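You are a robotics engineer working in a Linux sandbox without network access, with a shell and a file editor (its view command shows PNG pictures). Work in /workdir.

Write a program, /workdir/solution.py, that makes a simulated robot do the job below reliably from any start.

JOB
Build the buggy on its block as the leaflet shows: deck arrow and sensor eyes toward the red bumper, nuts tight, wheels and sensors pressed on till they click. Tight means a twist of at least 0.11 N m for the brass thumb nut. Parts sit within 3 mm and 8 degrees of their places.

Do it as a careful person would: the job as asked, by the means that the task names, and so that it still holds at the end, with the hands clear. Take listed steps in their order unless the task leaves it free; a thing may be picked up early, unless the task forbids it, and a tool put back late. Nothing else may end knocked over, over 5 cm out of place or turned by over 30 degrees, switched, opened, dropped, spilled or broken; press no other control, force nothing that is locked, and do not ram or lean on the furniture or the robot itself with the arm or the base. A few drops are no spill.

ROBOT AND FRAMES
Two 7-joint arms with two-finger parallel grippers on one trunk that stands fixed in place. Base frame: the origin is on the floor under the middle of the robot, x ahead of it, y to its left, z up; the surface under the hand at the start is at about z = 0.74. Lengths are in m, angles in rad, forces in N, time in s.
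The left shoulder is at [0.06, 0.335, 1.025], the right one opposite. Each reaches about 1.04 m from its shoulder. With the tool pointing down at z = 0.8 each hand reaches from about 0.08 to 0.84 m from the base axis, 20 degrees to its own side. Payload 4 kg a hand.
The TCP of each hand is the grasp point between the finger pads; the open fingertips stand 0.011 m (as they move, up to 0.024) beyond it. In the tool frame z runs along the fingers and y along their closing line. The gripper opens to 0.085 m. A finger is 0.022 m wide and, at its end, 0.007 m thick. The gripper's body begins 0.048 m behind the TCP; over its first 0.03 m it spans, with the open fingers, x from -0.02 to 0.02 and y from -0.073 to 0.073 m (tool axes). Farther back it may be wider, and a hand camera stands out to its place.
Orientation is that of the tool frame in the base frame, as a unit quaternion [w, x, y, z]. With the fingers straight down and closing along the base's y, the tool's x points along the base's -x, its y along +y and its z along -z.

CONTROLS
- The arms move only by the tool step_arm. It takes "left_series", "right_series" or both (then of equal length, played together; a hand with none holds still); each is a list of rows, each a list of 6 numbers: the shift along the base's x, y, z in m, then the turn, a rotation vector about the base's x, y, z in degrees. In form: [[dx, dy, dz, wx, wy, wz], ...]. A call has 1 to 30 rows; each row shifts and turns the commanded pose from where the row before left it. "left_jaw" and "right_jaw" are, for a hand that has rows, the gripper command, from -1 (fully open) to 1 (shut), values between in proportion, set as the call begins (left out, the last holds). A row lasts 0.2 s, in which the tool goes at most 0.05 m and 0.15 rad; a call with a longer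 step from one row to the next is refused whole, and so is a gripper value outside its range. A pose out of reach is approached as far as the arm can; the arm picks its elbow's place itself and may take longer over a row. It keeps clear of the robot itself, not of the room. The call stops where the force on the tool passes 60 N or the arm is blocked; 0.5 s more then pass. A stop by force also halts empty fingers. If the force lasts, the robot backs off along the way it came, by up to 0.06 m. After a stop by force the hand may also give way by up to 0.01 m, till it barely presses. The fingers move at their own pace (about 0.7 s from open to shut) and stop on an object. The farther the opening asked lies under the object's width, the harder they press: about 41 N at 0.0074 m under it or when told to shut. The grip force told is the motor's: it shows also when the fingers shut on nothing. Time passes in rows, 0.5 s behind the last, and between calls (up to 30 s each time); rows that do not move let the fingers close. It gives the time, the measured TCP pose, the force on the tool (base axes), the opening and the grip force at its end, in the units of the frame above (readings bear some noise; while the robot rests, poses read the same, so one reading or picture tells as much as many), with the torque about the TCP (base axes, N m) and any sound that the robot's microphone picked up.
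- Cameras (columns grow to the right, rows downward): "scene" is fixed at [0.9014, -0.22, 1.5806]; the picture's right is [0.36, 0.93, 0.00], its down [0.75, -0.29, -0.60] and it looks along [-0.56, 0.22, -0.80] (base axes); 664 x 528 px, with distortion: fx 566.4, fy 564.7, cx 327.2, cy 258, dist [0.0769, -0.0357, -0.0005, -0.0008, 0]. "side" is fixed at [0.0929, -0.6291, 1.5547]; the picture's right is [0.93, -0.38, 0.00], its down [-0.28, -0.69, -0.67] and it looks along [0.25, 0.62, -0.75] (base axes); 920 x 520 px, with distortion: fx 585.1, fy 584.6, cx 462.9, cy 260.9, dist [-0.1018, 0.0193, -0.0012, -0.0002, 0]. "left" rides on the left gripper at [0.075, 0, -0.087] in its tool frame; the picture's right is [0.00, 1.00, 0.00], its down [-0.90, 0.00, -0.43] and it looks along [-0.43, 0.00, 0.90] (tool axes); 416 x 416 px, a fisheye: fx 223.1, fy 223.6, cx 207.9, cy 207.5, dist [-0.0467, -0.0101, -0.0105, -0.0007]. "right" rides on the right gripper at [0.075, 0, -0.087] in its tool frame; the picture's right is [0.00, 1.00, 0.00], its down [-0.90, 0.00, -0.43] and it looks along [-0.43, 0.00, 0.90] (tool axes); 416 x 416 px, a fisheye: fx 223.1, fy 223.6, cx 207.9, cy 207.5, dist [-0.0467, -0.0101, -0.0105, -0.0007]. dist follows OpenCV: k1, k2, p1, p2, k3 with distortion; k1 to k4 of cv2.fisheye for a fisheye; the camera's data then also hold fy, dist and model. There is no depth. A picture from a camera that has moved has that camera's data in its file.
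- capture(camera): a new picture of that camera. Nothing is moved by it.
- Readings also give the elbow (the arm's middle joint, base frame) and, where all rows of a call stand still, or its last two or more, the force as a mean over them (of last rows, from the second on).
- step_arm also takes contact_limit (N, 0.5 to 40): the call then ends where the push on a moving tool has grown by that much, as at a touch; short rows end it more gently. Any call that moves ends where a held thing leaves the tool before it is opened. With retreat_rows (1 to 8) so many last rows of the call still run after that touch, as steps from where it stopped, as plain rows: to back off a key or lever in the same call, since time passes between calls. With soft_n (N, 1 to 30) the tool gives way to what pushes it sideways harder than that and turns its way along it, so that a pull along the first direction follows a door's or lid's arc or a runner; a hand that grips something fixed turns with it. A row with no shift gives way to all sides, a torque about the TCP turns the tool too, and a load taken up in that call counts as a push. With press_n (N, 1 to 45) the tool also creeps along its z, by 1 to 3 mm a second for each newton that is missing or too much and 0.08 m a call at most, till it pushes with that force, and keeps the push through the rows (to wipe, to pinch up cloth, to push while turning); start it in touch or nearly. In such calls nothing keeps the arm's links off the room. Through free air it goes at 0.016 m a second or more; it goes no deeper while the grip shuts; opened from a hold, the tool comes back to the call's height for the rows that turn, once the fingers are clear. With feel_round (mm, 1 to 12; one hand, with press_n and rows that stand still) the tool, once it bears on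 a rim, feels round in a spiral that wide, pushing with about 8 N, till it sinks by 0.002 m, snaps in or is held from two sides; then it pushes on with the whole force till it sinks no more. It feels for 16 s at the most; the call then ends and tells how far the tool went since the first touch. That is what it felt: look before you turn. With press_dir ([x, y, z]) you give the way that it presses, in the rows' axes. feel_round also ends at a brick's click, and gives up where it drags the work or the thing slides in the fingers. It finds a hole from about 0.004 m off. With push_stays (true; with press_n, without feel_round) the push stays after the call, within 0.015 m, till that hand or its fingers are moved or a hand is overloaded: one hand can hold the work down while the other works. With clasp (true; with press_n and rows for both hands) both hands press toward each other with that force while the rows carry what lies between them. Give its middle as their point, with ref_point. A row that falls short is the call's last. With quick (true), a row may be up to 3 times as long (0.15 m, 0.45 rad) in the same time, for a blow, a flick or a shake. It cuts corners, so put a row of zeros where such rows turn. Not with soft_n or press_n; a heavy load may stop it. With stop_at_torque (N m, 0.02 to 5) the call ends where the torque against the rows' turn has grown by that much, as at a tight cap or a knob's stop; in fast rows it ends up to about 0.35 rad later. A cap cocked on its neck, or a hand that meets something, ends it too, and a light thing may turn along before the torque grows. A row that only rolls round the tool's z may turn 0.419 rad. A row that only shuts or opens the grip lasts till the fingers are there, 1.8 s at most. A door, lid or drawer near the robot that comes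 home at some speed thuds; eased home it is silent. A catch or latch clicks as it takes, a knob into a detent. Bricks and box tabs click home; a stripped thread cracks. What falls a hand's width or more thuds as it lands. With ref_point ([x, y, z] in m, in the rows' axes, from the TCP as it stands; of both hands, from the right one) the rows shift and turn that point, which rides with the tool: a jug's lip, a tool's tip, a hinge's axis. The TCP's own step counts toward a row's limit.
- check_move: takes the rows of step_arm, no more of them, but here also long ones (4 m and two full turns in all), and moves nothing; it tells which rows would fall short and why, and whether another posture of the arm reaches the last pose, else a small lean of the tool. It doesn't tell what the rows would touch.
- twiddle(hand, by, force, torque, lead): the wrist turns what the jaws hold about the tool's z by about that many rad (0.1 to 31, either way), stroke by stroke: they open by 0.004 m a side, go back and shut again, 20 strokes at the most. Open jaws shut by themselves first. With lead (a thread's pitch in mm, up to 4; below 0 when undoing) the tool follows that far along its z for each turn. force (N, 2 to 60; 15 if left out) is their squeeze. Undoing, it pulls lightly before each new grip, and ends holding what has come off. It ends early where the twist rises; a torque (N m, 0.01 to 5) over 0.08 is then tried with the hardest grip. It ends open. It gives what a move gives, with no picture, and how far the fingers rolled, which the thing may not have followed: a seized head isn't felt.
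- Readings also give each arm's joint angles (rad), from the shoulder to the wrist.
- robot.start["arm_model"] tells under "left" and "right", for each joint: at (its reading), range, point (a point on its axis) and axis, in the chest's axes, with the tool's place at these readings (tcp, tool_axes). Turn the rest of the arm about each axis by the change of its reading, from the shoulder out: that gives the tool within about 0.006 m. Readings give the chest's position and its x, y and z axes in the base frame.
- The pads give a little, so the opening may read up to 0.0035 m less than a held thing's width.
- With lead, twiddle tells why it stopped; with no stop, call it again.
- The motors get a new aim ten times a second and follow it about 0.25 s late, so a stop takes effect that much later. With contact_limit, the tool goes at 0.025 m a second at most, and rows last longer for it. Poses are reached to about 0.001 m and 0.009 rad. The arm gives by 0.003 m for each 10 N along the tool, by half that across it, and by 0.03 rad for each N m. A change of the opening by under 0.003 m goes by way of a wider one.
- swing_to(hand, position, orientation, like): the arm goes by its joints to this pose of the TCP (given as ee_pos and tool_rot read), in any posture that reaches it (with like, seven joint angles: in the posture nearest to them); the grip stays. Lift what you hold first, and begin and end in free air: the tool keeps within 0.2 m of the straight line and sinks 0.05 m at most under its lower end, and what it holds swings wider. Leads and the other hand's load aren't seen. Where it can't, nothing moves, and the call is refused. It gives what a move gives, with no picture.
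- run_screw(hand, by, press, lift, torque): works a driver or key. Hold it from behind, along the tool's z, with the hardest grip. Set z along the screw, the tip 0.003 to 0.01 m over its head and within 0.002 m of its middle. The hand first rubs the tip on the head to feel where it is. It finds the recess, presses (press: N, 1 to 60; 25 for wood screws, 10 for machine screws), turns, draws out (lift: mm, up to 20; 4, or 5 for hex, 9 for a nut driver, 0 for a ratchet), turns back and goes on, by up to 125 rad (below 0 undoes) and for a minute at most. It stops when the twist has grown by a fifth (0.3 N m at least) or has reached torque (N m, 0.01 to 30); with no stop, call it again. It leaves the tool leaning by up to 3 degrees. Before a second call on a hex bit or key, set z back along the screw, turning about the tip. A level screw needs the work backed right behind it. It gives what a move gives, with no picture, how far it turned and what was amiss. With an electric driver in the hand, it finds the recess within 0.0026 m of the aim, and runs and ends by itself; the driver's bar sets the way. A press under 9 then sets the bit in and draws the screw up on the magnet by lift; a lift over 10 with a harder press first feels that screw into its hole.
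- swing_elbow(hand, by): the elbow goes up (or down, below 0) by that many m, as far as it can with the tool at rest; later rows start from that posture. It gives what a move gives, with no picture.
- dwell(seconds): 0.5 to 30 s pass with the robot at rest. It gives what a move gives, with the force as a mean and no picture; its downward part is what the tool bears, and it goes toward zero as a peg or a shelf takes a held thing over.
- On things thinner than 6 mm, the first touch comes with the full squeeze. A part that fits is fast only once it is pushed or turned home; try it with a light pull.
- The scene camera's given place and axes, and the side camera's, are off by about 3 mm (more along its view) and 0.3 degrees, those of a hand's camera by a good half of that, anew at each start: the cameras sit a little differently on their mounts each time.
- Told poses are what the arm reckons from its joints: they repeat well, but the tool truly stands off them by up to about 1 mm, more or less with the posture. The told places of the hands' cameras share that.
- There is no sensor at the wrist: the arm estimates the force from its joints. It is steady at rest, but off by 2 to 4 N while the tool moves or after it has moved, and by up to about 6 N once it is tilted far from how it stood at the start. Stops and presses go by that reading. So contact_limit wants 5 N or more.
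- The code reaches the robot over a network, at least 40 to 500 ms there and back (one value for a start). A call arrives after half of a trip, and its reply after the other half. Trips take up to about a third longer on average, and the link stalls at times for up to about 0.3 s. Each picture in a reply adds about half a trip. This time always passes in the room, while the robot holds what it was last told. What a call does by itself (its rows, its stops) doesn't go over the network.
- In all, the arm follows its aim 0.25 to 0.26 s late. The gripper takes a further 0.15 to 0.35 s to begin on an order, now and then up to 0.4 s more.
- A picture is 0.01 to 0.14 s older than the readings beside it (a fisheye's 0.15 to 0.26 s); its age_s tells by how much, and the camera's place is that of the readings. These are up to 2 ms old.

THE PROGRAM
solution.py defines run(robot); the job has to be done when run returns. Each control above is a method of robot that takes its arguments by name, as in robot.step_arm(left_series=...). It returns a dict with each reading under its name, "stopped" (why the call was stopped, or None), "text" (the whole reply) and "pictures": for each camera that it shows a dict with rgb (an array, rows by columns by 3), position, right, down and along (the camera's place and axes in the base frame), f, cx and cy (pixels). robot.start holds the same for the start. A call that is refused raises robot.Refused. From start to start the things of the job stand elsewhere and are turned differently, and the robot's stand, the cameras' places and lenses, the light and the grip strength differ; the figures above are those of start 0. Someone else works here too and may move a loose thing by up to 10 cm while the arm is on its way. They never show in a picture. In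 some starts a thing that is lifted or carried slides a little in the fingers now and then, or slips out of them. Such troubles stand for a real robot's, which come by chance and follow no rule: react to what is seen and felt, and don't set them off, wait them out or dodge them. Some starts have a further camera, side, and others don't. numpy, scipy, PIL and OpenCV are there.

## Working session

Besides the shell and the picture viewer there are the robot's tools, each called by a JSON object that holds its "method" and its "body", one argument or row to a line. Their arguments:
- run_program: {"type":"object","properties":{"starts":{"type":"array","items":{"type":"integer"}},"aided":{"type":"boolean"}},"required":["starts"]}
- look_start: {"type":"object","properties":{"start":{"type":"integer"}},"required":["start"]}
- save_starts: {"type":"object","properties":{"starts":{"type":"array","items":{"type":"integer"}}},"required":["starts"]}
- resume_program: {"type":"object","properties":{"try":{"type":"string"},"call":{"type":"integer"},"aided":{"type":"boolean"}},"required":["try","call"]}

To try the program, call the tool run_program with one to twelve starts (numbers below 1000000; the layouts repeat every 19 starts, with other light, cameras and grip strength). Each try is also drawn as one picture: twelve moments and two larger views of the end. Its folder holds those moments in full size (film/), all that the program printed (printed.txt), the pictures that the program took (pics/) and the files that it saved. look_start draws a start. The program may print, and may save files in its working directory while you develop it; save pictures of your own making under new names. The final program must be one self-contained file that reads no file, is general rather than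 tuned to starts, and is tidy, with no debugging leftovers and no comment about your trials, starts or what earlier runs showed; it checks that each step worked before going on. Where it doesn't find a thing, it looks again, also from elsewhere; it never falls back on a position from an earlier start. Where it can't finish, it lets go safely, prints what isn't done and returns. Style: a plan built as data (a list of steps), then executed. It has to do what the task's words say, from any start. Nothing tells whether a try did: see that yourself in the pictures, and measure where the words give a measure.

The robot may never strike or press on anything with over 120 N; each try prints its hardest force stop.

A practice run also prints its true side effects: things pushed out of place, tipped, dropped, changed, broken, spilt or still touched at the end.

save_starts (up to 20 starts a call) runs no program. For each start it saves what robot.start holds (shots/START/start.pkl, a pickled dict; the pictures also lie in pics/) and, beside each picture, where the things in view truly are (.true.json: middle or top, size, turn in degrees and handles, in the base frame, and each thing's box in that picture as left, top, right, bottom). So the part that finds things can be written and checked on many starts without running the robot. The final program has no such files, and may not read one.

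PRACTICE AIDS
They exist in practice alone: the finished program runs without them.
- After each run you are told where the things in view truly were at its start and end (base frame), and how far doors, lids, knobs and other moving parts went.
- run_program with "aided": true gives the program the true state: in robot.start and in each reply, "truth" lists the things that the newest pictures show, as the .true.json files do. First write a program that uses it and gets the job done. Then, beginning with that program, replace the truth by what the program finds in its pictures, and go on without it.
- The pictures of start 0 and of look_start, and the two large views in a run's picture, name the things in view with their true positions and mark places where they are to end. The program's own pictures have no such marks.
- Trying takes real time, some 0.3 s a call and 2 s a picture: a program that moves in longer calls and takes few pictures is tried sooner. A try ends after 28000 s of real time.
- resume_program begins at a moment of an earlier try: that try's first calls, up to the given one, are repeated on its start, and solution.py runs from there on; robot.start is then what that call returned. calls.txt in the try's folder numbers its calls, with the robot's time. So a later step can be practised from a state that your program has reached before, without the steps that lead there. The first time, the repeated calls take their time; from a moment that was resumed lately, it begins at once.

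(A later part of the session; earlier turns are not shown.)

```bash
cd /workdir && cat src/60_builder.py
```

```text
# ---------------------------------------------------------------- getting about and finding things

PARKING = {"left": pose((0.42, 0.42, 1.06), tool_rotation(180)), "right": pose((0.42, -0.54, 1.06), tool_rotation(180))}


class Scout:
    """Moves the hands through free air, and looks with them."""

    def __init__(self, robot):
        self.hands = [Hand(robot, name) for name in ("right", "left")]
        self.bench = None
        self.surveys = 0

    def other(self, hand):
        return self.hands[hand is self.hands[0]]

    def other_solids(self, hand):
        other = self.other(hand)
        return [] if other.parked else placed(other.solids(), other.tool)

    def travel(self, hand, goal, opening=None, rest=0):
        goals = clear_way(self.bench, hand, goal, opening or hand.opening, self.other_solids(hand)) if self.bench else [goal]
        if not hand.can_follow(*goals):
            hand.refused.append(goal)
            raise Trouble(f"the {hand.name} arm can't get there")
        if not hand.move(*[(goal, FAST) for goal in goals], opening=opening, rest=rest):
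            hand.refused.append(goal)
            raise Trouble(f"the {hand.name} arm didn't get there: {hand.reading['stopped'] or 'it fell short'}")

    def park(self, hand):
        if not hand.parked:
            goal = PARKING[hand.name]
            arrived = hand.move((shifted(hand.aim, Z * max(0, 0.96 - hand.aim[2, 3])), FAST), (goal, FAST))
            if not arrived or np.abs(hand.joints - ELBOW_UP).max() > 0.8:
                hand.unfold(goal)
            hand.parked = True

    def look(self, hand):
        return hand.look(self.other_solids(hand))

    def looks(self, hand, goals):
        """Views from those of the poses that the hand gets to."""
        views = []
        for goal in goals:
            self.park(self.other(hand))
            try:
                self.travel(hand, goal, FULL_OPENING, rest=2)
            except Trouble:
                continue
            views.append(self.look(hand))
        return views

    def look_at(self, point, count, back=0.05, hands=None):
        return self.looks(*plan_looks(self.bench, hands or self.hands, point, count, back))

    def find_bench(self):
        """Finds the chassis, and learns from it how each camera sits."""
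        views, chassis = [], None
        for hand, y in zip(self.hands * 2, (-0.07, 0.1, -0.3, 0.3)):
            views += self.looks(hand, [pose((0.48, y, 1.06), tool_rotation(180))])
            chassis = find_chassis(views) if views else None
            if chassis is not None:
                break
        else:
            raise Trouble("the chassis is nowhere to be seen")
        self.bench, views, offsets = Bench(chassis), [], []
        for hand in self.hands:
            offsets.append(difference(self.calibrate(hand), chassis))
            views += self.survey(hand)
        self.bench = Bench(nudged(chassis, np.mean(offsets, 0) * [1, 1, 0.5, 0, 0, 1]))
        self.bench.find_leaflet(views)
        return views

    def calibrate(self, hand):
        """Looks at the chassis from all round; sets the camera's mount and colour balance, and gives the chassis."""
        chassis, frames = self.bench.chassis, []
        rotations = [tool_rotation(yaw - 30 * hand.side, (lean, 0, 0)) for yaw, lean in ((80, 0), (130, 25), (180, 0), (230, -25), (280, 0))]
        views = self.looks(hand, [pose(chassis[:3, 3] - rotation @ [0.055, 0, 0.085], rotation) for rotation in rotations])
        if len(views) < 3:
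            raise Trouble(f"the {hand.name} hand doesn't get round the chassis")
        balances = [balance for balance in (view.mat_balance() for view in views) if balance is not None]
        if balances:
            hand.balance = np.median(balances, 0)
        for view in views:
            view.balance = hand.balance
            start = slide([view], CHASSIS, "blue", chassis, 8, 2)[0]
            frames.append(fit([view], CHASSIS, "blue", start, (4, 4, 4, 0.5, 0.5, 2), 6).frame)
        chassis, hand.mount = fit_mount(views, frames)
        return chassis

    def survey(self, hand):
        """Views of a hand's half of the bench; each survey takes them from other places."""
        middle, round_ = self.bench.mat[:3, 3], self.surveys // 2 % 3
        self.surveys += 1
        near, far = np.array([-0.09, 0.12]) + (0, -0.05, 0.04)[round_]
        rows = np.array([0.06, 0.25, 0.42]) + (0, -0.04, 0.07)[round_]
        spots = zip((near, far, far, near, near, far), np.repeat(rows, 2))
        rotation = tool_rotation(180 - (90, 0, 45)[round_] * hand.side)
        return self.looks(hand, [pose((max(middle[0] + x, 0.35), middle[1] + hand.side * y, 0.93), rotation) for x, y in spots])

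    def collect(self, views, missing):
        """Notes the missing parts that the views show; what isn't plain from them gets a closer look."""
        bench, doubtful = self.bench, []
        for kind in (KINDS[name] for name in SEARCH_ORDER if missing(name)):
            for frame, rating in bench.candidates(kind, views, missing(kind.name))[:missing(kind.name) + 3]:
                DEBUG(kind.name, frame, rating)
                if missing(kind.name) and rating > PLAIN and kind.lies_flat(frame) and not kind.mark:
                    bench.add(kind, frame)
                else:
                    doubtful.append((rating, kind, carry(frame, kind.middle)))
        for _, kind, point in sorted(doubtful, key=lambda entry: -entry[0]):
            if missing(kind.name) and not bench.is_taken(point):
                known = bench.solids()
                close = [view.behind(known) for view in self.look_at(point, 3)]
                frame, rating = bench.scrutinise(kind, point, close) if close else (None, 0)
                DEBUG("close " + kind.name, frame, rating)
                if rating > FOUND:
                    bench.add(kind, frame)


# ---------------------------------------------------------------- handling parts

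# Where to try, one after the other, if a part doesn't go into its seat.
PECKS = [np.zeros(2)] + [radius * MM * turn(Z, 720 * k / count)[:2, 0] for radius, count in ((0.9, 5), (1.8, 9)) for k in range(count)]


class Handler(Scout):
    """Picks parts up, and lays them down or puts them into their seats."""

    origin = None       # where the part in the hand lay, if it can go back there

    def pick(self, transfer):
        hand, part, grip, bench = transfer.hand, transfer.part, transfer.grip, self.bench
        kind, planned = part.kind, part.frame
        self.park(self.other(hand))
        self.travel(hand, backed(transfer.pick, HOVER), grip.width + 2 * transfer.margin, rest=2)
        bench.loose.remove(part)
        views = [self.look(hand).behind(bench.solids())]
        frame, rating = bench.refit(kind, slide(views, kind.solids, kind.colours, planned, 6, 1)[0], views, LYING, 4)
        frame = kind.alike(frame, planned)
        DEBUG("hover " + kind.name, frame, rating)
        if rating < 0.35 or not within(frame, planned, 4, 10):
            raise Lost(f"the {kind.name} isn't where it was", part.middle)
        tool = frame @ inverse(planned) @ transfer.pick
        hand.move((backed(tool, 30 * MM), SLOW))
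        blocked = hand.touch(tool, 4 * MM, 8)
        if not blocked:
            hand.set_opening(0)
        if blocked or not -5 * MM < hand.opening - grip.width < 2 * MM:
            hand.refused.append(tool)
            hand.set_opening(grip.width + 2 * transfer.margin)
            hand.move((backed(tool, HOVER), SLOW))
            raise Lost(f"the fingers didn't get hold of the {kind.name}", part.middle)
        meant = inverse(grip.tool)
        off = difference(kind.alike(inverse(hand.tool) @ frame, meant), meant)
        hand.load, hand.load_width = Part(kind, nudged(meant, off * [1, 0, 1, 0, 1, 0])), hand.opening
        self.origin = frame if kind.lies_flat(frame) and bench.ground(part.middle) < bench.chassis[2, 3] - 5 * MM else None
        hand.shift(20 * MM * Z, SLOW)

    def let_go(self, hand):
        hand.load = None
        hand.set_opening(hand.opening + 2 * MM + 2 * RELEASE)
        hand.move((backed(hand.aim, HOVER), SLOW), rest=2)

    def set_down(self, hand, tool):
        self.travel(hand, shifted(tool, 20 * MM * Z), rest=1)
        hand.touch(shifted(tool, -3 * MM * Z), limit=5)
        self.bench.add(hand.load.kind, shifted(hand.tool, Z * (tool[2, 3] - hand.tool[2, 3])) @ hand.load.frame)
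        self.let_go(hand)

    def move_aside(self, part, goal_rotation):
        """Lays a part on a free spot, as nearly the way up that it is wanted as the hands can; tells whether it did."""
        for rest in sorted(part.kind.rests, key=lambda rest: round(part.kind.slant(rest, goal_rotation) / 30)):
            goals = resting_frames(self.bench, part, rest)
            transfer = goals and plan_transfer(self.bench, self.hands, part, goals, -20 * MM * Z, part.kind.grips)
            if transfer:
                self.pick(transfer)
                self.set_down(transfer.hand, transfer.place)
                return True
        return False

    def choose(self, step, without=None):
        """The easiest transfer to a step's seat, of a part that lies flat."""
        kind, seat, best = KINDS[step.kind], self.bench.seat(step), None
        grips = [grip for grip in kind.grips if step.action != "screw_on" or np.allclose(grip.tool[:2, 2:], 0, atol=1e-4)]

        def effort(part):
            off = difference(kind.alike(seat, part.frame), part.frame)
            return np.linalg.norm(off[:3]) + np.linalg.norm(off[3:]) / 5

        for part in sorted((part for part in self.bench.loose if part.kind is kind and part is not without), key=effort):
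            if kind.lies_flat(part.frame) and not (best and best.cost < 5):
                entry = self.bench.way(step) * (step.depth + 10) * MM
                best = plan_transfer(self.bench, self.hands, part, [seat], entry, grips, best.cost if best else 25, without) or best
        return best

    def make_ready(self, step):
        """Moves what is in the way, or lays the part down better, till there is a transfer for a step."""
        bench, kind, seat = self.bench, KINDS[step.kind], self.bench.seat(step)
        path = np.vstack([carry(shifted(seat, -bench.way(step) * back * MM), kind.skin) for back in (0, step.depth + 16)])
        for _ in range(5):
            nuisances = [part for part in bench.loose if min(solid.gap(path).min() for solid in part.solids) < 3 * MM]
            transfer = None if nuisances else self.choose(step)
            if transfer:
                return transfer
            own = [part for part in bench.loose if part.kind is kind]
            places = np.array([seat[:3, 3]] + [part.middle for part in own])
            if not nuisances and any(kind.lies_flat(part.frame) for part in own):
                nuisances = [part for part in bench.loose if np.linalg.norm(places - part.middle, axis=1).min() < 0.08 and self.choose(step, part)]
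            if not (any(self.move_aside(part, part.frame[:3, :3]) for part in nuisances) or any(self.move_aside(part, seat[:3, :3]) for part in own)):
                break
        raise Trouble(f"no hand can bring a {kind.name} to its place")

    def take_aim(self, hand):
        """Looks at the buggy past the load, and at whether the load has slid in the fingers."""
        bench, kind, view = self.bench, hand.load.kind, self.look(hand)
        expected = hand.tool @ hand.load.frame
        if not bench.track([view.behind(placed(kind.solids, expected))]):
            raise Trouble("the buggy isn't where it was")
        views, axes = [view.behind(bench.solids())], hand.tool[:3, :3]
        stayed = fit(views, kind.solids, kind.colours, expected, (0.5, 0.3, 0.5, 0.3, 1, 0.3), 2, axes)
        start = slide(views, kind.solids, kind.colours, expected, 10, 1, (axes[:, 0], axes[:, 2]))[0]
        slid = max((fit(views, kind.solids, kind.colours, frame, (3, 0.3, 3, 0.3, 8, 0.3), 6, axes) for frame in (expected, start)),
                   key=lambda result: result.support)
        DEBUG("load", difference(inverse(hand.tool) @ kind.alike(slid.frame, expected), hand.load.frame), stayed.support, slid.support)
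        if slid.support > max(0.25, 1.3 * stayed.support) and not within(kind.alike(slid.frame, expected), expected, 1.5, 4):
            hand.load.frame = inverse(hand.tool) @ kind.alike(slid.frame, expected)

    def home(self, hand, step):
        """The pose of the tool that has its load in its seat."""
        return hand.load.kind.alike(self.bench.seat(step), hand.tool @ hand.load.frame) @ inverse(hand.load.frame)

    def insert(self, hand, step, is_in, pecks=PECKS):
        """Feels for the seat till is_in, given how many mm the part stops short of home, is content."""
        way, start = self.bench.way(step), hand.aim
        for offsets in (pecks[:1], pecks):
            self.take_aim(hand)
            home = self.home(hand, step)
            hand.move((shifted(home, -way * (step.depth + 7) * MM), 5 * MM))
            for offset in offsets:
                goal = shifted(home, swing(Z, way)[:, :2] @ offset)
                hand.move((shifted(goal, -way * (step.depth + 3) * MM), 5 * MM))
                hand.touch(shifted(goal, 2 * MM * way))
                if is_in((home[:3, 3] - hand.tool[:3, 3]) @ way / MM):
                    return
                hand.shift(-way * max(3 * MM, (hand.tool[:3, 3] - home[:3, 3]) @ way + (step.depth + 1) * MM), 5 * MM)
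            hand.move((start, SLOW), rest=2)
        raise Trouble(f"the {step.title} doesn't go into its place")

    @contextmanager
    def holding_down(self, worker, step):
        """The other hand presses the buggy onto its block for the while."""
        hand = self.other(worker)
        tool = plan_hold(self.bench, hand, worker, [self.home(worker, step), worker.aim])
        self.travel(hand, backed(tool, HOVER), 0)
        try:
            hand.move((shifted(tool, 2 * MM * Z), SLOW))
            if hand.touch(shifted(tool, -8 * MM * Z)) and hand.tool[2, 3] > tool[2, 3] + 1.5 * MM:
                hand.refused.append(tool)
                raise Trouble("the holding hand met something on the deck")
            hand.play([STILL] * 10, press_n=HOLDING_FORCE, press_dir=[0, 0, -1], push_stays=True)
            yield
        finally:
            hand.move((shifted(tool, 5 * MM * Z), 3 * MM), (backed(tool, HOVER), SLOW))
            self.park(hand)


# ---------------------------------------------------------------- the steps

TRIES = 8
HOLDING_FORCE = 35
CLICK_FORCES = (12, 20, 30)
PITCH, FREE_TURNS, STROKE = 0.7, 5.3, 240   # the studs' thread in mm, the turns that a nut runs freely, a stroke in degrees
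NUT_TORQUE = 0.18


class Builder(Handler):
    """Works through the plan, and goes back to a step that turns out not to be done."""

    def __init__(self, robot, plan):
        super().__init__(robot)
        self.refusal, self.plan, self.done = robot.Refused, plan, set()
        self.failures = Counter()
        self.lost_near = None

    @property
    def to_do(self):
        return [step for step in self.plan if step not in self.done]

    def missing(self, name):
        return sum(step.kind == name for step in self.to_do) - sum(part.kind.name == name for part in self.bench.loose)

    def build(self):
        while self.to_do and max(self.failures.values(), default=0) < TRIES:
            step = self.to_do[0]
            try:
                if self.failures[step] and self.bench:
                    self.recover()
                getattr(self, step.action)(step)
            except (Trouble, self.refusal) as trouble:
                print(f"{step.title}: {trouble}")
                self.failures[step] += 1
                if isinstance(trouble, Lost):
                    self.lost_near = trouble.point
            else:
                self.done.add(step)
                for hand in self.hands:
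                    hand.refused.clear()

    def recover(self):
        """Frees the hands, and makes sure of the buggy."""
        for hand in self.hands:
            if hand.load:
                self.set_down(hand, plan_set_down(self.bench, hand, self.origin))
        if not self.bench.track(self.look_at(self.bench.chassis[:3, 3], 1, 0.12)):
            raise Trouble("the buggy isn't to be seen")

    def stand_back(self):
        for hand in self.hands:
            try:
                if hand.load:
                    self.set_down(hand, plan_set_down(self.bench, hand, self.origin))
            except (Trouble, self.refusal):
                if hand.load:
                    hand.touch(shifted(hand.aim, -0.3 * Z), 5 * MM)
                    self.let_go(hand)
            self.park(hand)

    def find(self, name):
        """Sees to it that a part of a kind is known: it looks round where one got lost, then all over the bench."""
        def none():
            return not any(part.kind.name == name for part in self.bench.loose)

        if self.lost_near is not None:
            point, self.lost_near = np.r_[self.lost_near[:2], self.bench.mat[2, 3]], None
            self.collect(self.look_at(point, 3, 0.15), self.missing)
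        if none():
            self.collect([view for hand in self.hands for view in self.survey(hand)], self.missing)
        if none():
            raise Trouble(f"no {name} is to be seen")

    def fetch(self, step):
        """Brings a part to just before its seat, and gives the hand that holds it."""
        self.find(step.kind)
        transfer = self.make_ready(step)
        if step.kind == "deck":     # it will hide the buggy from the hand that carries it
            self.bench.track(self.look_at(self.bench.chassis[:3, 3], 2, 0.09, [transfer.hand]))
        self.pick(transfer)
        self.travel(transfer.hand, shifted(transfer.place, -self.bench.way(step) * (step.depth + 14) * MM), rest=2)
        return transfer.hand

    def is_seated(self, step, views=()):
        """Whether a step's part is in its seat; if the views don't show that, closer ones decide."""
        bench, part = self.bench, Part(KINDS[step.kind], step.seat)
        bench.mounted.setdefault(step, part)
        frame = bench.in_place(step, views) if views and bench.track(views) else None
        if frame is None:
            views = self.look_at(bench.seat(step)[:3, 3], 3)
            frame = bench.in_place(step, views) if bench.track(views) else None
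        if frame is None:
            del bench.mounted[step]
            self.done -= {other for other in self.plan if step in (other, other.on)}
        elif step.kind in ("motor", "deck"):
            bench.mounted[step].frame = pose((*frame[:2, 3], step.seat[2, 3]), step.seat[:3, :3])
        return frame is not None

    def confirm(self, step, views=()):
        if not self.is_seated(step, views):
            raise Lost(f"the {step.title} isn't in its place", self.bench.seat(step)[:3, 3])

    def landed_in_seat(self, step):
        """Whether a part that got lost near its seat is in it."""
        near = self.lost_near is not None and np.linalg.norm(self.lost_near - self.bench.seat(step)[:3, 3]) < 0.06
        return near and self.is_seated(step)

    # the actions of the plan

    def prepare(self, _):
        self.bench = None
        self.collect(self.find_bench(), self.missing)
        if any(self.missing(name) for name in KINDS):
            self.collect([view for hand in self.hands for view in self.survey(hand)], self.missing)

    def lay(self, step):
        if not self.landed_in_seat(step):
            hand = self.fetch(step)
            self.insert(hand, step, lambda short: short < max(2.5, step.depth / 3))
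            self.let_go(hand)
            self.confirm(step, [self.look(hand)])

    def screw_on(self, step):
        """Sets a nut on its stud and spins it down, with a light grip, to just short of the deck."""
        hand = self.fetch(step)
        self.insert(hand, step, lambda short: step.depth - 3 < short < step.depth + 2, PECKS[:1])
        width, place, turned = hand.opening, shifted(self.home(hand, step), step.depth * MM * Z), 0
        stroke = STROKE / 2 + hand.posture(hand.aim)[2]
        while turned < 360 * FREE_TURNS:
            stroke = min(max(stroke, 20), 360 * FREE_TURNS - turned + 1)
            seated = not hand.roll(stroke, stop_at_torque=NUT_TORQUE)
            turned += stroke
            if seated or turned >= 360 * FREE_TURNS:
                break
            hand.load, stroke = None, STROKE
            hand.set_opening(width + 7 * MM)
            hand.roll(-stroke)
            hand.move((pose(place[:3, 3] - Z * MM * PITCH * (turned / 360 + 1), hand.aim[:3, :3]), SLOW))
            hand.set_opening(width - 2 * MM)
            if hand.opening < width - 1.6 * MM:
                break
        self.let_go(hand)
        self.confirm(step, [self.look(hand)])

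    def tighten(self, step):
        def over_nut(rotation):
            return pose(self.bench.seat(step.on)[:3, 3] + Z * (fingertip(16 * MM) - 2 * MM), rotation)

        hand, tool = easiest(self.hands, [over_nut(tool_rotation(yaw)) for yaw in range(0, 360, 30)])
        if distance(hand.aim, backed(tool, HOVER)) > 8 * MM:
            self.park(self.other(hand))
            self.travel(hand, backed(tool, HOVER), 24 * MM, rest=2)
            self.bench.track([self.look(hand)])
        tool, tight = over_nut(tool_rotation(yaw_and_lean(hand.aim[:3, :3])[0])), False
        hand.move((backed(tool, 20 * MM), SLOW))
        for _ in range(0 if hand.touch(tool, 4 * MM, 8) else 4):
            reply = hand.call("twiddle", hand=hand.name, by=15, force=15, torque=NUT_TORQUE, lead=PITCH)
            hand.aim, tight = hand.tool, "rose to the torque" in str(reply["stopped"])
            if reply["stopped"]:
                break
        hand.move((backed(hand.aim, HOVER), SLOW), rest=2)
        self.confirm(step.on, [self.look(hand)])
        if not tight:
            raise Trouble("the twist didn't rise as far as it should")

    def click(self, step):
        hand = self.fetch(step)
        way = self.bench.way(step)

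        def press_home(short):
            for force in CLICK_FORCES if short < step.depth - 2.5 else ():
                if not hand.clicked:
                    hand.touch(shifted(hand.aim, way * (max(short, 0) + 2 + force / 3) * MM), MM, force)
            return hand.clicked

        with self.holding_down(hand, step) if step.kind == "wheel" else nullcontext():
            hand.clicked = False
            self.insert(hand, step, press_home)
            self.let_go(hand)
            view = self.look(hand)
        self.confirm(step, [view])

    def centre(self, _):
        """Slides the buggy back to the middle of its block, by the deck's post."""
        bench, deck = self.bench, KINDS["deck"]
        middle = bench.mat @ BLOCK
        if not within(bench.chassis, middle, 1.5, 1):
            hand, tool = easiest(self.hands, [bench.seat(LAY_DECK) @ grip.tool for grip in deck.grips if abs(grip.tool[1, 1] * grip.tool[2, 2]) > 0.99])
            grip = inverse(bench.chassis) @ tool
            self.park(self.other(hand))
            self.travel(hand, backed(tool, HOVER), 38 * MM, rest=2)
            bench.track([self.look(hand)])
            hand.move((backed(bench.chassis @ grip, 30 * MM), SLOW))
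            if not hand.touch(bench.chassis @ grip, 4 * MM, 8):
                hand.set_opening(0)
                hand.move((middle @ grip, MM), rest=2, contact_limit=15)
                bench.chassis = middle
            self.let_go(hand)
            if not (bench.track([self.look(hand)]) and within(bench.chassis, middle, 2, 1.5)):
                raise Trouble("the buggy still stands askew")

    def check(self, step):
        views = self.look_at(self.bench.chassis[:3, 3], 3, 0.1)
        for earlier in step.covers:
            self.confirm(earlier, views)


def run(robot):
    builder = Builder(robot, PLAN)
    try:
        builder.build()
    finally:
        builder.stand_back()
        print("Not done: " + ", ".join(step.title for step in builder.to_do) if builder.to_do else "The buggy is built.")
```

```bash
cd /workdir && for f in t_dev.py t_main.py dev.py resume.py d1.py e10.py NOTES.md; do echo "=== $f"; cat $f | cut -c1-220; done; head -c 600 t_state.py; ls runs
```

```text
=== t_dev.py


# ======== development wrapper
import pickle, time, re, traceback, base64, zlib
np.set_printoptions(precision=2, suppress=True, linewidth=200)
STATE = None
VIEWS = []
def mm(v): return np.round(np.asarray(v) * 1000, 1)
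def dsc(T): return '(%.1f %.1f %.1f) yaw %.1f tilt %.1f' % (*(T[:3, 3] * 1000), np.degrees(np.arctan2(T[1, 0], T[0, 0])), angle_between(T[:3, 2], Z))
def dtool(T):
    y, l = yaw_and_lean(T[:3, :3]); return '%s y%.0f l%s' % (mm(T[:3, 3]), y, l[:2].round(0))
def doff(a, b, axes=np.eye(3)):
    d = difference(a, b); return '%s mm %s deg' % (mm(d[:3] @ axes), np.degrees(d[3:] @ axes).round(2))
class Logged:
    def __init__(self, robot, n=0):
        self.robot, self.start, self.Refused, self.n, self.t = robot, robot.start, robot.Refused, n, robot.start.get('time', 0)
    def __getattr__(self, name):
        def f(**k):
            self.n += 1
            try: r = getattr(self.robot, name)(**k)
            except self.Refused as e:
                print('  #%d %s REFUSED %s' % (self.n, name, str(e)[:300])); raise
            self.t = r.get('time', self.t)
            if name == 'check_move':
                if 'fall short' in r['text']: print('  #%d check: %s' % (self.n, r['text'][:250].replace('\n', ' ')))
            elif name != 'capture':
                h = k.get('hand') or ('left' if 'left_series' in k else 'right')
                o = {a: (np.round(b, 2).tolist() if not isinstance(b, (str, bool)) else b) for a, b in k.items() if 'series' not in a and a not in ('hand', 'like', 'orientation')}
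                rest = [l for l in r['text'].split('\n') if l.strip() and not re.match(r'(left_|right_|time|chest|stopped|left joints|right joints)', l)]
                print('  #%d t%.0f %s %s n%d %s -> %s w%.1f F%s %s %s' % (self.n, self.t, name[:5], h[0], len(k.get(h + '_series', [])), o or '', mm(r[h + '_ee_pos']), r[h + '_grip_width'] * 1000,
                      np.round(r[h + '_ft_force'], 1), 'STOP ' + r['stopped'][11:75] if r['stopped'] else '', ' | '.join(rest)[:420]))
                self.last = r
            return r
        return f
def wrap(owner, name, after=None, before=None):
    old = getattr(owner, name) if not isinstance(owner, dict) else owner[name]
    def new(*a, **k):
        b = before(*a, **k) if before else None
        t = time.process_time(); r = old(*a, **k)
        if after: after(r, b, time.process_time() - t, *a, **k)
        return r
    if isinstance(owner, dict): owner[name] = new
    else: setattr(owner, name, new)
def freeze(B):
    b = B.bench; P = lambda ps: [(p.kind.name, p.frame) for p in ps]
    return dict(n=B.hands[0].robot.n, t=B.hands[0].robot.t, to_do=[PLAN.index(s) for s in B.to_do],
                bench=b and dict(chassis=b.chassis, mat=b.mat, leaflet=b.leaflet[0].frame @ inverse(LEAFLET[0].frame) if b.leaflet else None, mounted=P(b.mounted), loose=P(b.loose)),
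                hands=[dict(aim=h.aim, mount=h.mount, balance=h.balance, parked=h.parked, refused=h.refused, misplacings=h.misplacings[-40:], load=h.load and P([h.load])[0]) for h in B.hands])
def thaw(B, s):
    P = lambda ps: [Part(KINDS[k], f) for k, f in ps]
    d = s['bench']; b = B.bench = Bench(d['chassis']); b.mat = d['mat']; b.mounted, b.loose = P(d['mounted']), P(d['loose'])
    b.leaflet = [] if d['leaflet'] is None else placed(LEAFLET + LEAFLET_STAND, d['leaflet'])
    B.to_do = [PLAN[i] for i in s['to_do']]
    for h, d in zip(B.hands, s['hands']):
        h.__dict__.update(d); h.load = d['load'] and P([d['load']])[0]
STATES = {}
def keep(B, tag):
    STATES[tag] = freeze(B); print('STATE', tag, 'call', STATES[tag]['n'], 't %.1f' % STATES[tag]['t'])
def instrument(B):
    def looked(v, b, t, h):
        import inspect
        tag = [f.function for f in inspect.stack()[2:6]]
        VIEWS.append(dict(n=h.robot.n, hand=h.name, tag=tag, rgb=v.rgb.astype(np.uint8), told=v.told, frame=v.frame, focal=v.focal, centre=v.centre, lens=v.lens, balance=v.balance, tool=h.tool, opening=h.opening, state=f
        print('  #%d look %d %s %s' % (h.robot.n, len(VIEWS) - 1, tag[0], dtool(h.tool)), 'off aim', doff(h.tool, h.aim), np.degrees(h.reading[h.name + '_joint angles']).round())
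    wrap(Hand, 'look', looked)
    wrap(globals(), 'plan_transfer', lambda r, b, t, bench, hands, part, *a, **k: print(' plan %s %s %.1fs' % (part.kind.name, dsc(part.frame), t), r and '%s cost %.1f grip %.1f m%.0f pick %s place %s' % (r.hand.name, r.
    wrap(Builder, 'locate', lambda r, b, t, s, p, *a: print(' locate', r, doff(p.frame, b), dsc(p.frame)), lambda s, p, *a: p.frame.copy())
    wrap(Builder, 'track_buggy', lambda r, b, t, s, *a: print(' buggy', doff(s.bench.chassis, b), dsc(s.bench.chassis), getattr(r, 'support', r), getattr(r, 'count', '')), lambda s, *a: s.bench.chassis.copy())
    wrap(Builder, 'track_load', lambda r, b, t, s, h, *a: print(' load', h.load and doff(h.load.frame, b), r), lambda s, h, *a: h.load.frame.copy())
    wrap(Builder, 'calibrate', lambda r, b, t, s, h: print(' calibrated', dsc(r), doff(h.mount, np.eye(4)), h.balance))
    wrap(Builder, 'insert', lambda r, b, t, s, h, st, *a: print(' inserted short', r and mm(r), h.load and doff(h.tool, s.home(h, st))), lambda s, h, st, *a: keep(s, 'i%d' % PLAN.index(st)))
    wrap(Bench, 'search', lambda r, b, t, s, k, v, n, *a: print(' search', k.name, n, '%.1fs' % t, [dsc(p.frame) for p in r]))
    wrap(Bench, 'find_leaflet', lambda r, b, t, s, v: print(' leaflet', r, s.leaflet and dsc(s.leaflet[0].frame)))
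    def done(r, b, t, s, st):
        p = s.bench.mounted[-1]; print('DONE', st.title, doff(p.frame, p.kind.alike(st.seat, p.frame)))
    wrap(Builder, 'do', done, lambda s, st: (keep(s, 's%d' % PLAN.index(st)), print('STEP', PLAN.index(st), st.title)))
    globals()['DEBUG'] = lambda n, p, f, r: print('    cand', n, mm(p), None if f is None else dsc(f), round(r, 2))
def run(robot):
    state = pickle.loads(zlib.decompress(base64.b64decode(STATE))) if STATE else None
    B = Builder(Logged(robot, state['n'] if state else 0))
    if state: thaw(B, state)
    instrument(B)
    try: main(B)
    except Exception: print(traceback.format_exc()[-1500:])
    finally:
        keep(B, 'end')
        pickle.dump(dict(views=VIEWS, states=STATES), open('log.pkl', 'wb'))
=== t_main.py
def fix(B):
    b=B.bench
    b.chassis=pose((.4302,.0275,.7755),turn(Z,-93.6))
    b.mounted=[Part(KINDS[s.kind],s.seat) for s in PLAN[:10]]
    b.loose=[p for p in b.loose if p.kind.name not in('scanner','sonar')]
    b.loose+=[Part(KINDS['scanner'],pose((.2247,-.0419,.7566))),Part(KINDS['sonar'],pose((.5903,-.2844,.7462),turn(Z,170.4)@turn(Y,53.5)))]
    for h in B.hands: h.misplacings=[]; h.aim=h.tool
def bring(B,tr,step):
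    h=tr.hand; f=h.load.frame; B.bring(tr,step); h.load.frame=f
def tq(h): return h.reading[h.name+'_ft_torque']
def nuts(B):
    b=B.bench
    step=PLAN[11]
    tr=B.choose(step); h=tr.hand
    B.pick(tr)
    tr.place=pose(tr.place[:3,3],tool_rotation(150)); bring(B,tr,step)
    home=B.home(h,step)
    h.move((shifted(home,Z*12*MM),5*MM)); h.move((shifted(home,Z*8*MM),5*MM))
    h.move((shifted(home,-Z*2*MM),1*MM),contact_limit=6); print('touch',doff(h.tool,home),np.degrees(h.joints).round())
    for k in range(4):
        r=h.call('twiddle',hand=h.name,by=31,force=15,torque=0.2,lead=0.7); h.aim=h.tool
        print('at',mm(h.tool[:3,3]-home[:3,3]),dtool(h.tool),np.degrees(h.joints).round())
        if r['stopped']: break
    h.load=None
    b.mounted.append(Part(KINDS['nut'],step.seat))
    h.move((backed(h.aim,HOVER),SLOW),rest=2); B.track_buggy(h,h.look())
    home=pose((b.chassis@step.seat)[:3,3]+Z*21.5*MM,tool_rotation(200))
    h.move((backed(home,HOVER),SLOW),rest=2); B.track_buggy(h,h.look())
    home=pose((b.chassis@step.seat)[:3,3]+Z*21.5*MM,tool_rotation(200))
    h.move((backed(home,10*MM),SLOW));h.move((home,SLOW))
    for k in range(4): h.play([[0,0,0,0,0,-1.5]]); print('FREE',tq(h),round(yaw_and_lean(h.tool[:3,:3])[0],2))
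    h.set_opening(0); print('SHUT',tq(h))
    for k in range(8): h.play([[0,0,0,0,0,-1.5]]); print('TURN',tq(h),round(yaw_and_lean(h.tool[:3,:3])[0],2))
    h.set_opening(24*MM); print('OPEN',tq(h))
    h.move((backed(h.aim,HOVER),SLOW),rest=2)
    b.chassis=max((fit([h.look()],b.buggy(),('blue','orange'),(b.chassis@step.seat)@pose(rotation=turn(Z,a))@inverse(step.seat),(2,2,.05,.05,.05,2),6) for a in (0,-4,-8,-12)),key=lambda f:f.support).frame; print(dsc(b.ch
def clicks(B):
    b=B.bench
    for step in (PLAN[14],PLAN[15],PLAN[18],PLAN[19]):
      try:
        tr=B.choose(step); h=tr.hand; o=B.other(h)
        B.pick(tr); bring(B,tr,step); way=B.seat(step)[1]
        if step.kind=='wheel':
            t=plan_hold(b,o,h,[B.home(h,step),h.aim]); print('hold',dtool(t),o.strain(t))
            goals=clear_way(b,o,backed(t,HOVER),placed(h.solids(),h.tool))
            print(o.move(*[(g,FAST) for g in goals],opening=0), o.move((shifted(t,4*MM*Z),SLOW)))
            o.move((shifted(t,-4*MM*Z),CREEP),contact_limit=6); print('holder',doff(o.tool,t))
            o.press(-Z,35,2,push_stays=True); print('holder',doff(o.tool,t))
            B.track_buggy(h,h.look())
        home=B.home(h,step)
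        h.move((shifted(home,-way*(step.depth+8)*MM),5*MM)); h.move((shifted(home,-way*(step.depth+4)*MM),5*MM))
        h.move((shifted(home,way*3*MM),1*MM),contact_limit=6); print('touch',doff(h.tool,home))
        for f,opt in ((10,dict(feel_round=3) if step.kind=='wheel' else {}),(15,{}),(22,{}),(30,{})):
            h.press(way,f,2,**opt); print('pressed',f,doff(h.tool,home))
            if 'click' in h.reading['text']: print('CLICK',{k:v for k,v in h.reading.items() if 'sound' in k}); break
        h.play([STILL]*3); print('rest',doff(h.tool,home))
        h.look()
        B.let_go(h); b.mounted.append(Part(KINDS[step.kind],step.seat))
        B.track_buggy(h,h.look())
        if step.kind=='wheel':
            o.move((backed(o.aim,HOVER),SLOW)); B.park(o)
        B.look_closely((b.chassis@step.seat)[:3,3],3)
      except Trouble as e: print('TROUBLE',e)
def main(B):
    fix(B)
    (nuts if 'truth' in B.hands[0].robot.start else clicks)(B)
=== dev.py
from lib0 import loadpic,save,grid,lab,glob,json,pickle,os
import lib0
from sol import *
np.set_printoptions(precision=4,suppress=True,linewidth=170)
CAM=pose((0.075,0,-0.087),Rotation.from_matrix(np.array([[0,1,0],[-0.9026,0,-0.4305],[-0.4305,0,0.9026]]).T).as_matrix())
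def pic(run,n): return loadpic(glob.glob('runs/%03d_*/pics/%03d_*.png'%(run,n))[0])
def V(run,n,w=0.085,mount=np.eye(4)):
    v=View(pic(run,n),mount); v.hiders=placed(gripper(w),v.told@inverse(CAM))[:-2]; return v
def overlay(v,solids,frame,colour,size=500,margin=10,text='',gamma=0.75):
    e=visible_edges(v,solids,frame,colour)
    allp=v.project(np.vstack([s.corners() for s in placed(solids,frame)]))
    lo=np.clip(allp.min(0)-margin,0,415); hi=np.clip(allp.max(0)+margin,0,415); c=(lo+hi)/2; k=size/max((hi-lo).max(),20)
    M=np.array([[k,0,size/2-k*c[0]],[0,k,size/2-k*c[1]]])
    im=cv2.warpAffine((255*(v.rgb/255)**gamma).astype(np.uint8),M,(size,size),flags=cv2.INTER_CUBIC)
    if len(e[0]):
        px,n,miss,w=find_edges(v,frame,e,colour,2)
        for a,b,ww in zip(px,px+n*miss[:,None],w):
            a=tuple(np.round((a@M[:,:2].T+M[:,2])*16).astype(int)); b=tuple(np.round((b@M[:,:2].T+M[:,2])*16).astype(int))
            if ww>0.1: cv2.line(im,a,b,(255,0,255),1,cv2.LINE_AA,4)
            cv2.circle(im,a,16,(0,255,0) if ww>0.1 else (255,0,0),-1,cv2.LINE_AA,4)
    return lab(im,text)
def desc(T):
    return '(%.1f %.1f %.1f) yaw %.2f tilt %.2f'%(*(T[:3,3]*1000),np.degrees(np.arctan2(T[1,0],T[0,0])),angle_between(T[:3,2],Z))
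def loadlog(d):
    out=[]
    for h,tag,o,w in pickle.load(open('runs/%s/log.pkl'%d,'rb')):
        if isinstance(o,dict):
            v=View.__new__(View); v.__dict__.update(o); v.rgb=v.rgb.astype(np.float32); v.maps={}
            v.hiders=placed(gripper(w)[:-2],v.tool); v.hand=h; v.tag=tag; v.opening=w; o=v
        out.append((h,tag,o,w))
    return out
def truth(s):
    out={}
    for f in glob.glob('shots/%d/pics/*.true.json'%(s%19)):
        j=json.load(open(f))
        for t in (j['things'] if 'things' in j else next(v for v in j.values() if isinstance(v,list))):
            out[(t['name'],tuple(np.round(t['centre'],3)))]=t
    return list(out.values())
def calviews(s,tags=('cal','survey','over')):
    C=pickle.load(open('cal.pkl','rb')); out=[]
    for h,t,v,w in loadlog('006_start%d'%s):
        if t in tags: v.frame=v.told@C[s,h][1]; v.balance=C[s,h][2]; out.append(v)
    return out
def aspic(v,gamma=0.75):
    return dict(position=v.eye,right=v.frame[:3,0],down=v.frame[:3,1],along=v.frame[:3,2],f=v.focal[0],fy=v.focal[1],cx=v.centre[0],cy=v.centre[1],dist=v.lens,model='fisheye',rgb=(255*np.clip(v.rgb*v.balance/255,0,1)**ga
def wire(v,solids,size=400,margin=8,text='',gamma=0.75,col=(255,0,255)):
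    allp=v.project(np.vstack([s.corners() for s in solids]))
    lo=np.clip(allp.min(0)-margin,0,415); hi=np.clip(allp.max(0)+margin,0,415); c=(lo+hi)/2; k=size/max((hi-lo).max(),20)
    M=np.array([[k,0,size/2-k*c[0]],[0,k,size/2-k*c[1]]])
    im=cv2.warpAffine(aspic(v,gamma)['rgb'],M,(size,size),flags=cv2.INTER_CUBIC)
    for s in solids:
        p=s.edges(v.eye,7*np.linalg.norm(s.frame[:3,3]-v.eye)/v.focal[0]/k)[0]
        p=p[first_hit(solids,v.eye,unit(p-v.eye))[0]>np.linalg.norm(p-v.eye,axis=1)-3e-4]
        for a in v.project(p): cv2.circle(im,tuple(np.round((a@M[:,:2].T+M[:,2])*16).astype(int)),13,col,-1,cv2.LINE_AA,4)
    return lab(im,text)
def nearest(vs,p,n):
    return sorted([v for v in vs if v.shows(np.array([p]))[0]],key=lambda v:np.linalg.norm(v.eye-p))[:n]
def runlog(n):
    L=pickle.load(open(glob.glob('runs/%03d_*'%n)[0]+'/log.pkl','rb')); out=[]
    for d in L['views']:
        v=View.__new__(View); v.__dict__.update(d); v.rgb=v.rgb.astype(np.float32); v.maps={}
        v.hiders=placed(gripper(v.opening)[:-2],v.tool); out.append(v)
    return out,L['states']
def bench_of(s):
    P=lambda ps:[Part(KINDS[k],f) for k,f in ps]
    d=s['bench']; b=Bench(d['chassis']); b.mat=d['mat']; b.mounted,b.loose=P(d['mounted']),P(d['loose'])
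    b.leaflet=[] if d['leaflet'] is None else placed(LEAFLET+LEAFLET_STAND,d['leaflet']); return b
class FakeRobot:
    def __init__(s,n=0): s.start=pickle.load(open('shots/%d/start.pkl'%n,'rb'))
def dtool(T):
    y,l=yaw_and_lean(T[:3,:3]); return '%s y%.0f l%s'%((T[:3,3]*1000).round(),y,l[:2].round(0))
def fixviews(vs,S):
    "older logs: take out the told offset"
    for hand in('right','left'):
        W=[v for v in vs if v.hand==hand]
        if W:
            o=np.mean([v.told[:3,3]-carry(v.tool,[.075,0,-.0875]) for v in W],0); d=S['hands'][hand=='left']
            for v in W: v.told=shifted(v.told,-o); v.frame=v.told@d['mount']; v.balance=d['balance']
    return {h:S['hands'][i]['mount'] for i,h in enumerate(('right','left'))}
=== resume.py
import sys,pickle,glob,base64,zlib
d=glob.glob('runs/%03d_*'%int(sys.argv[1]))[0]; s=pickle.load(open(d+'/log.pkl','rb'))['states'][sys.argv[2]]
open('t_state.py','w').write('STATE = %r\n'%base64.b64encode(zlib.compress(pickle.dumps(s))).decode())
print(d,'call',s['n'],'t',s['t']); print([l for l in open(d+'/calls.txt') if l.split()[0]==str(s['n'])])
=== d1.py
from dev import *
import sol,time,sys
C=pickle.load(open('cal.pkl','rb'))
COUNTS=dict(deck=1,motor=4,battery=1,wheel=4,scanner=1,sonar=1,nut=4,spacer=4)
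def dbg(n,p,f,r): print('   ',n,(p*1000).round(),None if f is None else desc(f),round(r,2))
sol.DEBUG=dbg
ims=[]
for s in map(int,sys.argv[1:]):
    vs=calviews(s,('survey',)); T=C[s,'right'][0]; B=Bench(pose([*T[:2,3],0.776],turn(Z,np.degrees(np.arctan2(T[1,0],T[0,0])))))
    t=time.time(); print(B.find_leaflet(vs),desc(B.leaflet[0].frame),time.time()-t)
    for k,n in COUNTS.items():
        t=time.time(); ps=B.search(KINDS[k],vs,n); print(k,len(ps),round(time.time()-t,1))
        for p in ps[:1 if k in('motor',) else 2 if k=='wheel' else 4]: ims.append(wire(nearest(vs,p.middle,1)[0],p.solids,220,5,k))
    pickle.dump(B,open('bench%d.pkl'%s,'wb'))
save('v/a.png',grid(ims,8))
=== e10.py
from dev import *
import time
vs,S=runlog(8); b=bench_of(S['end']); b.mounted=[Part(KINDS[s.kind],s.seat) for s in PLAN[:10]]
b.loose=[p for p in b.loose if p.kind.name not in('scanner','sonar')]
b.loose+=[Part(KINDS['scanner'],pose((.2247,-.0419,.7566))),Part(KINDS['sonar'],pose((.5903,-.2844,.7462),turn(Z,170.4)@turn(Y,53.5)))]
B=Builder(FakeRobot()); B.bench=b
for step in PLAN[14:]:
    t0=time.time(); tr=B.choose(step)
    if not tr: print(step.title,None); continue
    h=tr.hand; print(step.title,h.name,round(tr.cost,1),tr.grip.cost,dtool(tr.pick),dtool(tr.place),round(time.time()-t0,1))
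    b.loose.remove(tr.part)
    if step.kind=='wheel':
        h.load=Part(tr.part.kind,inverse(tr.grip.tool)); h.reading=dict(h.reading); h.reading[h.name+'_grip_width']=.06
        p=carry(b.chassis,[step.seat[0,3],-36*MM*np.sign(step.seat[1,3]),27*MM]); way=B.seat(step)[1]
        t=plan_hold(b,B.other(h),h,[tr.place,shifted(tr.place,-way*.028)]); print('   hold',dtool(t),B.other(h).strain(t),round(time.time()-t0,1)); h.load=None
    b.mounted.append(Part(KINDS[step.kind],step.seat))
=== NOTES.md
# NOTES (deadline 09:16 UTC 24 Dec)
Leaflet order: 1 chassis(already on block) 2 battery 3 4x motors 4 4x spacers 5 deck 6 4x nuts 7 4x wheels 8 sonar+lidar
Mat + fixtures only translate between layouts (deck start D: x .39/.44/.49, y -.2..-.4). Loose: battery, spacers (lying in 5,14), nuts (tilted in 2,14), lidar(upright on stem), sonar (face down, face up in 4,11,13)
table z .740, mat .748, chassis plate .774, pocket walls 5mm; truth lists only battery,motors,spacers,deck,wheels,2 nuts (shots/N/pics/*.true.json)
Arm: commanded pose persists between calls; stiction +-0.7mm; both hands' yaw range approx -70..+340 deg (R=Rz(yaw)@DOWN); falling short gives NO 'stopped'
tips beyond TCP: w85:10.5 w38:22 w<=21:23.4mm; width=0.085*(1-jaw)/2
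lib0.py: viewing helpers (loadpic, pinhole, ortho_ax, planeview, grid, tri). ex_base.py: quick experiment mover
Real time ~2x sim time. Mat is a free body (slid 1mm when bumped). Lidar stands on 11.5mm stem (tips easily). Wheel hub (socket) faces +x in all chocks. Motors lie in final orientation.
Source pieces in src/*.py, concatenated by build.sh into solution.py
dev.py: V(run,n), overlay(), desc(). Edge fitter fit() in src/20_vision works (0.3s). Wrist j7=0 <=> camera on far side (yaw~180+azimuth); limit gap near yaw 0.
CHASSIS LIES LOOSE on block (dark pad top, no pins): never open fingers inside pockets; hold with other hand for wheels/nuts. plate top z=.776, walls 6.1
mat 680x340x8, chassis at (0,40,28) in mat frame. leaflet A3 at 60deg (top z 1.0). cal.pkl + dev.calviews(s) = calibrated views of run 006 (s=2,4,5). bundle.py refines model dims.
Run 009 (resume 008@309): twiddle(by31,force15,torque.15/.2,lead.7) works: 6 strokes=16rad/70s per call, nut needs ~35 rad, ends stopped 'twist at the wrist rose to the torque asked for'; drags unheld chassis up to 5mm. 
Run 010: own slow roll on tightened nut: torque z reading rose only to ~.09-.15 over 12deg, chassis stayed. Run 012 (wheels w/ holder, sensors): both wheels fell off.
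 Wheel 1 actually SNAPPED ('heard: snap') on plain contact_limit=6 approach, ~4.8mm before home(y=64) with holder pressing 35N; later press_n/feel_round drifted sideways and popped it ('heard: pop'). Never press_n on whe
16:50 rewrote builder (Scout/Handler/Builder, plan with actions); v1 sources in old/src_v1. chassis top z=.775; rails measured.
STATE = 'eJytl3s81Nkbx0duKbcipItbiDaURIVDiJqwuVeKGcYOxsyYGRpSqxKVYS1fQnKZ0D2XRdQ0R9lqrVrRjVR0Uf3kUtFEyfy+31G/126/mp0/+v4xr5kzn/M87/M855zv8yTKZFur4UTPDmQhR4qKuFtJcaRYiKvDXr089MnnyLJoQaE0ZAuyED8NPx2viFfCK+NV8Kr4GfiZeDUSR5ZIooaQEWy6fAiZwGSGMxGOBjUmih5nFhRCY5DMomIorHACg0GIQziKQQxSCI3KZDFiQlhIFsKRFSkRjjw1dFKSheBxexEnKSKSgnihTqXwMniZZIQ8nSMbyoqjk7BJU8JskP37Jv+X5kjZIh4eHuuE6CP6wONYCHG/U2KAzUjPuEYVtDfdXVQ5MARWDtr8sHs5GfJMr+vgfbsAPTLq0omBIehbyGVaoroDd8+mZ/vTwful8y0eWBYAqzVOP8IJKkj1oFkv848A7OF7hs+EQ+DJ5YLjqu0vAE7s8wogKAZHOorAQsjTyErYqsgq/1yT+j9XQtb66jqK4qNat/P1wN08K4EQ9d+T6zp96jE9cKA5h3jTpROMRIP36DgcelW002_start0
003_start0
004_start0
005_start0
006_start2
006_start4
006_start5
007_start0
008_start0
009_start0
010_start0
011_start0
012_start0
```

```bash
cd /workdir && df -h . | tail -1 && du -sh runs && ls runs/008_start0 runs/008_start0/pics | head -30 && cat lib0.py | head -40 && python - <<'E'
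import json,glob
j=json.load(open(sorted(glob.glob('shots/0/pics/*.true.json'))[0])); print(str(j)[:1200])
E
grep -n "truth" runs/009_start0/printed.txt | head -3; cat runs/009_start0/calls.txt | tail -3
```

```text
/dev/vda        252G  1.8G   80G   3% /
229M	runs
runs/008_start0:
calls.txt
film
film.png
log.pkl
pics
printed.txt
solution.py

runs/008_start0/pics:
200_left.json
200_left.png
225_right.json
225_right.png
227_right.json
227_right.png
229_right.json
229_right.png
232_right.json
232_right.png
234_right.json
234_right.png
236_right.json
236_right.png
238_right.json
238_right.png
240_right.json
240_right.png
243_right.json
243_right.png
import pickle, numpy as np, cv2
def project(p, X):
    X=np.asarray(X,float); d=X-np.asarray(p['position'])
    x=d@np.asarray(p['right']); y=d@np.asarray(p['down']); z=d@np.asarray(p['along'])
    k=np.asarray(p.get('dist',[0]*5))
    if p.get('model')=='fisheye':
        r=np.hypot(x,y)+1e-12; th=np.arctan2(r,z); t2=th*th
        s=th*(1+t2*(k[0]+t2*(k[1]+t2*(k[2]+t2*k[3]))))/r
        u,v=x*s,y*s
        bad=th>1.25
    else:
        a,b=x/z,y/z; r2=a*a+b*b; g=1+r2*(k[0]+r2*(k[1]+r2*k[4]))
        u=a*g+2*k[2]*a*b+k[3]*(r2+2*a*a); v=b*g+k[2]*(r2+2*b*b)+2*k[3]*a*b
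        bad=(z<0)|(r2>1.5)
    uv=np.stack([p['cx']+p['f']*u,p['cy']+p.get('fy',p['f'])*v],-1)
    uv[bad]=-1000
    return uv
def ortho(p,x0,x1,y0,y1,z,res):
    xs=np.arange(x1,x0,-res); ys=np.arange(y1,y0,-res)
    X=np.stack([np.repeat(xs[:,None],len(ys),1),np.repeat(ys[None],len(xs),0),np.full((len(xs),len(ys)),z)],-1)
    uv=project(p,X).astype(np.float32)
    return cv2.remap(p['rgb'],uv[...,0],uv[...,1],cv2.INTER_CUBIC)
def save(n,im): cv2.imwrite(n,np.ascontiguousarray(im[...,::-1]))
import json,glob,os
def loadpic(f):
    p=json.load(open(f[:-4]+'.json')); p['rgb']=cv2.imread(f)[...,::-1].copy()
    for k in('position','right','down','along','dist'): p[k]=np.array(p[k],float)
    return p
def grid(ims,n,scale=1):
    ims=[cv2.resize(i,None,fx=scale,fy=scale,interpolation=cv2.INTER_CUBIC) for i in ims]
    h=max(i.shape[0] for i in ims); w=max(i.shape[1] for i in ims)
    ims=[np.pad(i,((0,h-i.shape[0]),(0,w-i.shape[1]),(0,0))) for i in ims]
    while len(ims)%n: ims.append(np.zeros_like(ims[0]))
    return np.vstack([np.hstack(ims[i:i+n]) for i in range(0,len(ims),n)])
def lab(im,t):
    im=np.ascontiguousarray(im).copy(); cv2.putText(im,str(t),(3,14),0,0.45,(255,255,0),1); return im
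def pinhole(p,target=None,fov=60,n=600,up=None,uv=None):
    """re-render a picture as a pinhole view toward target"""
    if uv is not None: a=ray(p,uv)
    else: a=np.asarray(target,float)-p['position']
{'time_s': 0.0, 'things': [{'name': 'purple drive battery', 'centre': [0.343, 0.095, 0.757], 'size': [0.068, 0.037, 0.019], 'yaw': -138.0, 'tilt': 0, 'foot_top_z': [0.748, 0.767], 'box': [144, 30, 196, 72]}, {'name': 'yellow gear motor', 'centre': [0.361, 0.209, 0.759], 'size': [0.065, 0.022, 0.033], 'yaw': 90.0, 'tilt': 90, 'foot_top_z': [0.748, 0.77], 'box': [223, 50, 268, 72]}, {'name': 'white deck spacer', 'centre': [0.279, -0.005, 0.759], 'size': [0.012, 0.012, 0.023], 'yaw': 147.0, 'tilt': 0, 'foot_top_z': [0.748, 0.771], 'box': [108, 24, 125, 37]}, {'name': 'yellow gear motor', 'centre': [0.429, 0.209, 0.759], 'size': [0.065, 0.022, 0.033], 'yaw': 90.0, 'tilt': 90, 'foot_top_z': [0.748, 0.77], 'box': [224, 87, 269, 110]}, {'name': 'white deck spacer', 'centre': [0.231, -0.103, 0.759], 'size': [0.012, 0.012, 0.023], 'yaw': 84.0, 'tilt': 0, 'foot_top_z': [0.748, 0.771], 'box': [66, 20, 87, 37]}, {'name': 'yellow gear motor', 'centre': [0.361, 0.315, 0.759], 'size': [0.065, 0.022, 0.033], 'yaw': -90.0, 'tilt': 90, 'foot_top_z': [0.748, 0.77], 'box': [284, 56, 328, 84]}, {'name': 'white deck spacer', 'centre': [0.508, -0.073, 0.759], 'size': [0.012, 0.012, 0.023], 'yaw': 5.0, 't
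358 1109.3 s step_arm
359 1111.8 s step_arm
360 1112.1 s capture
```

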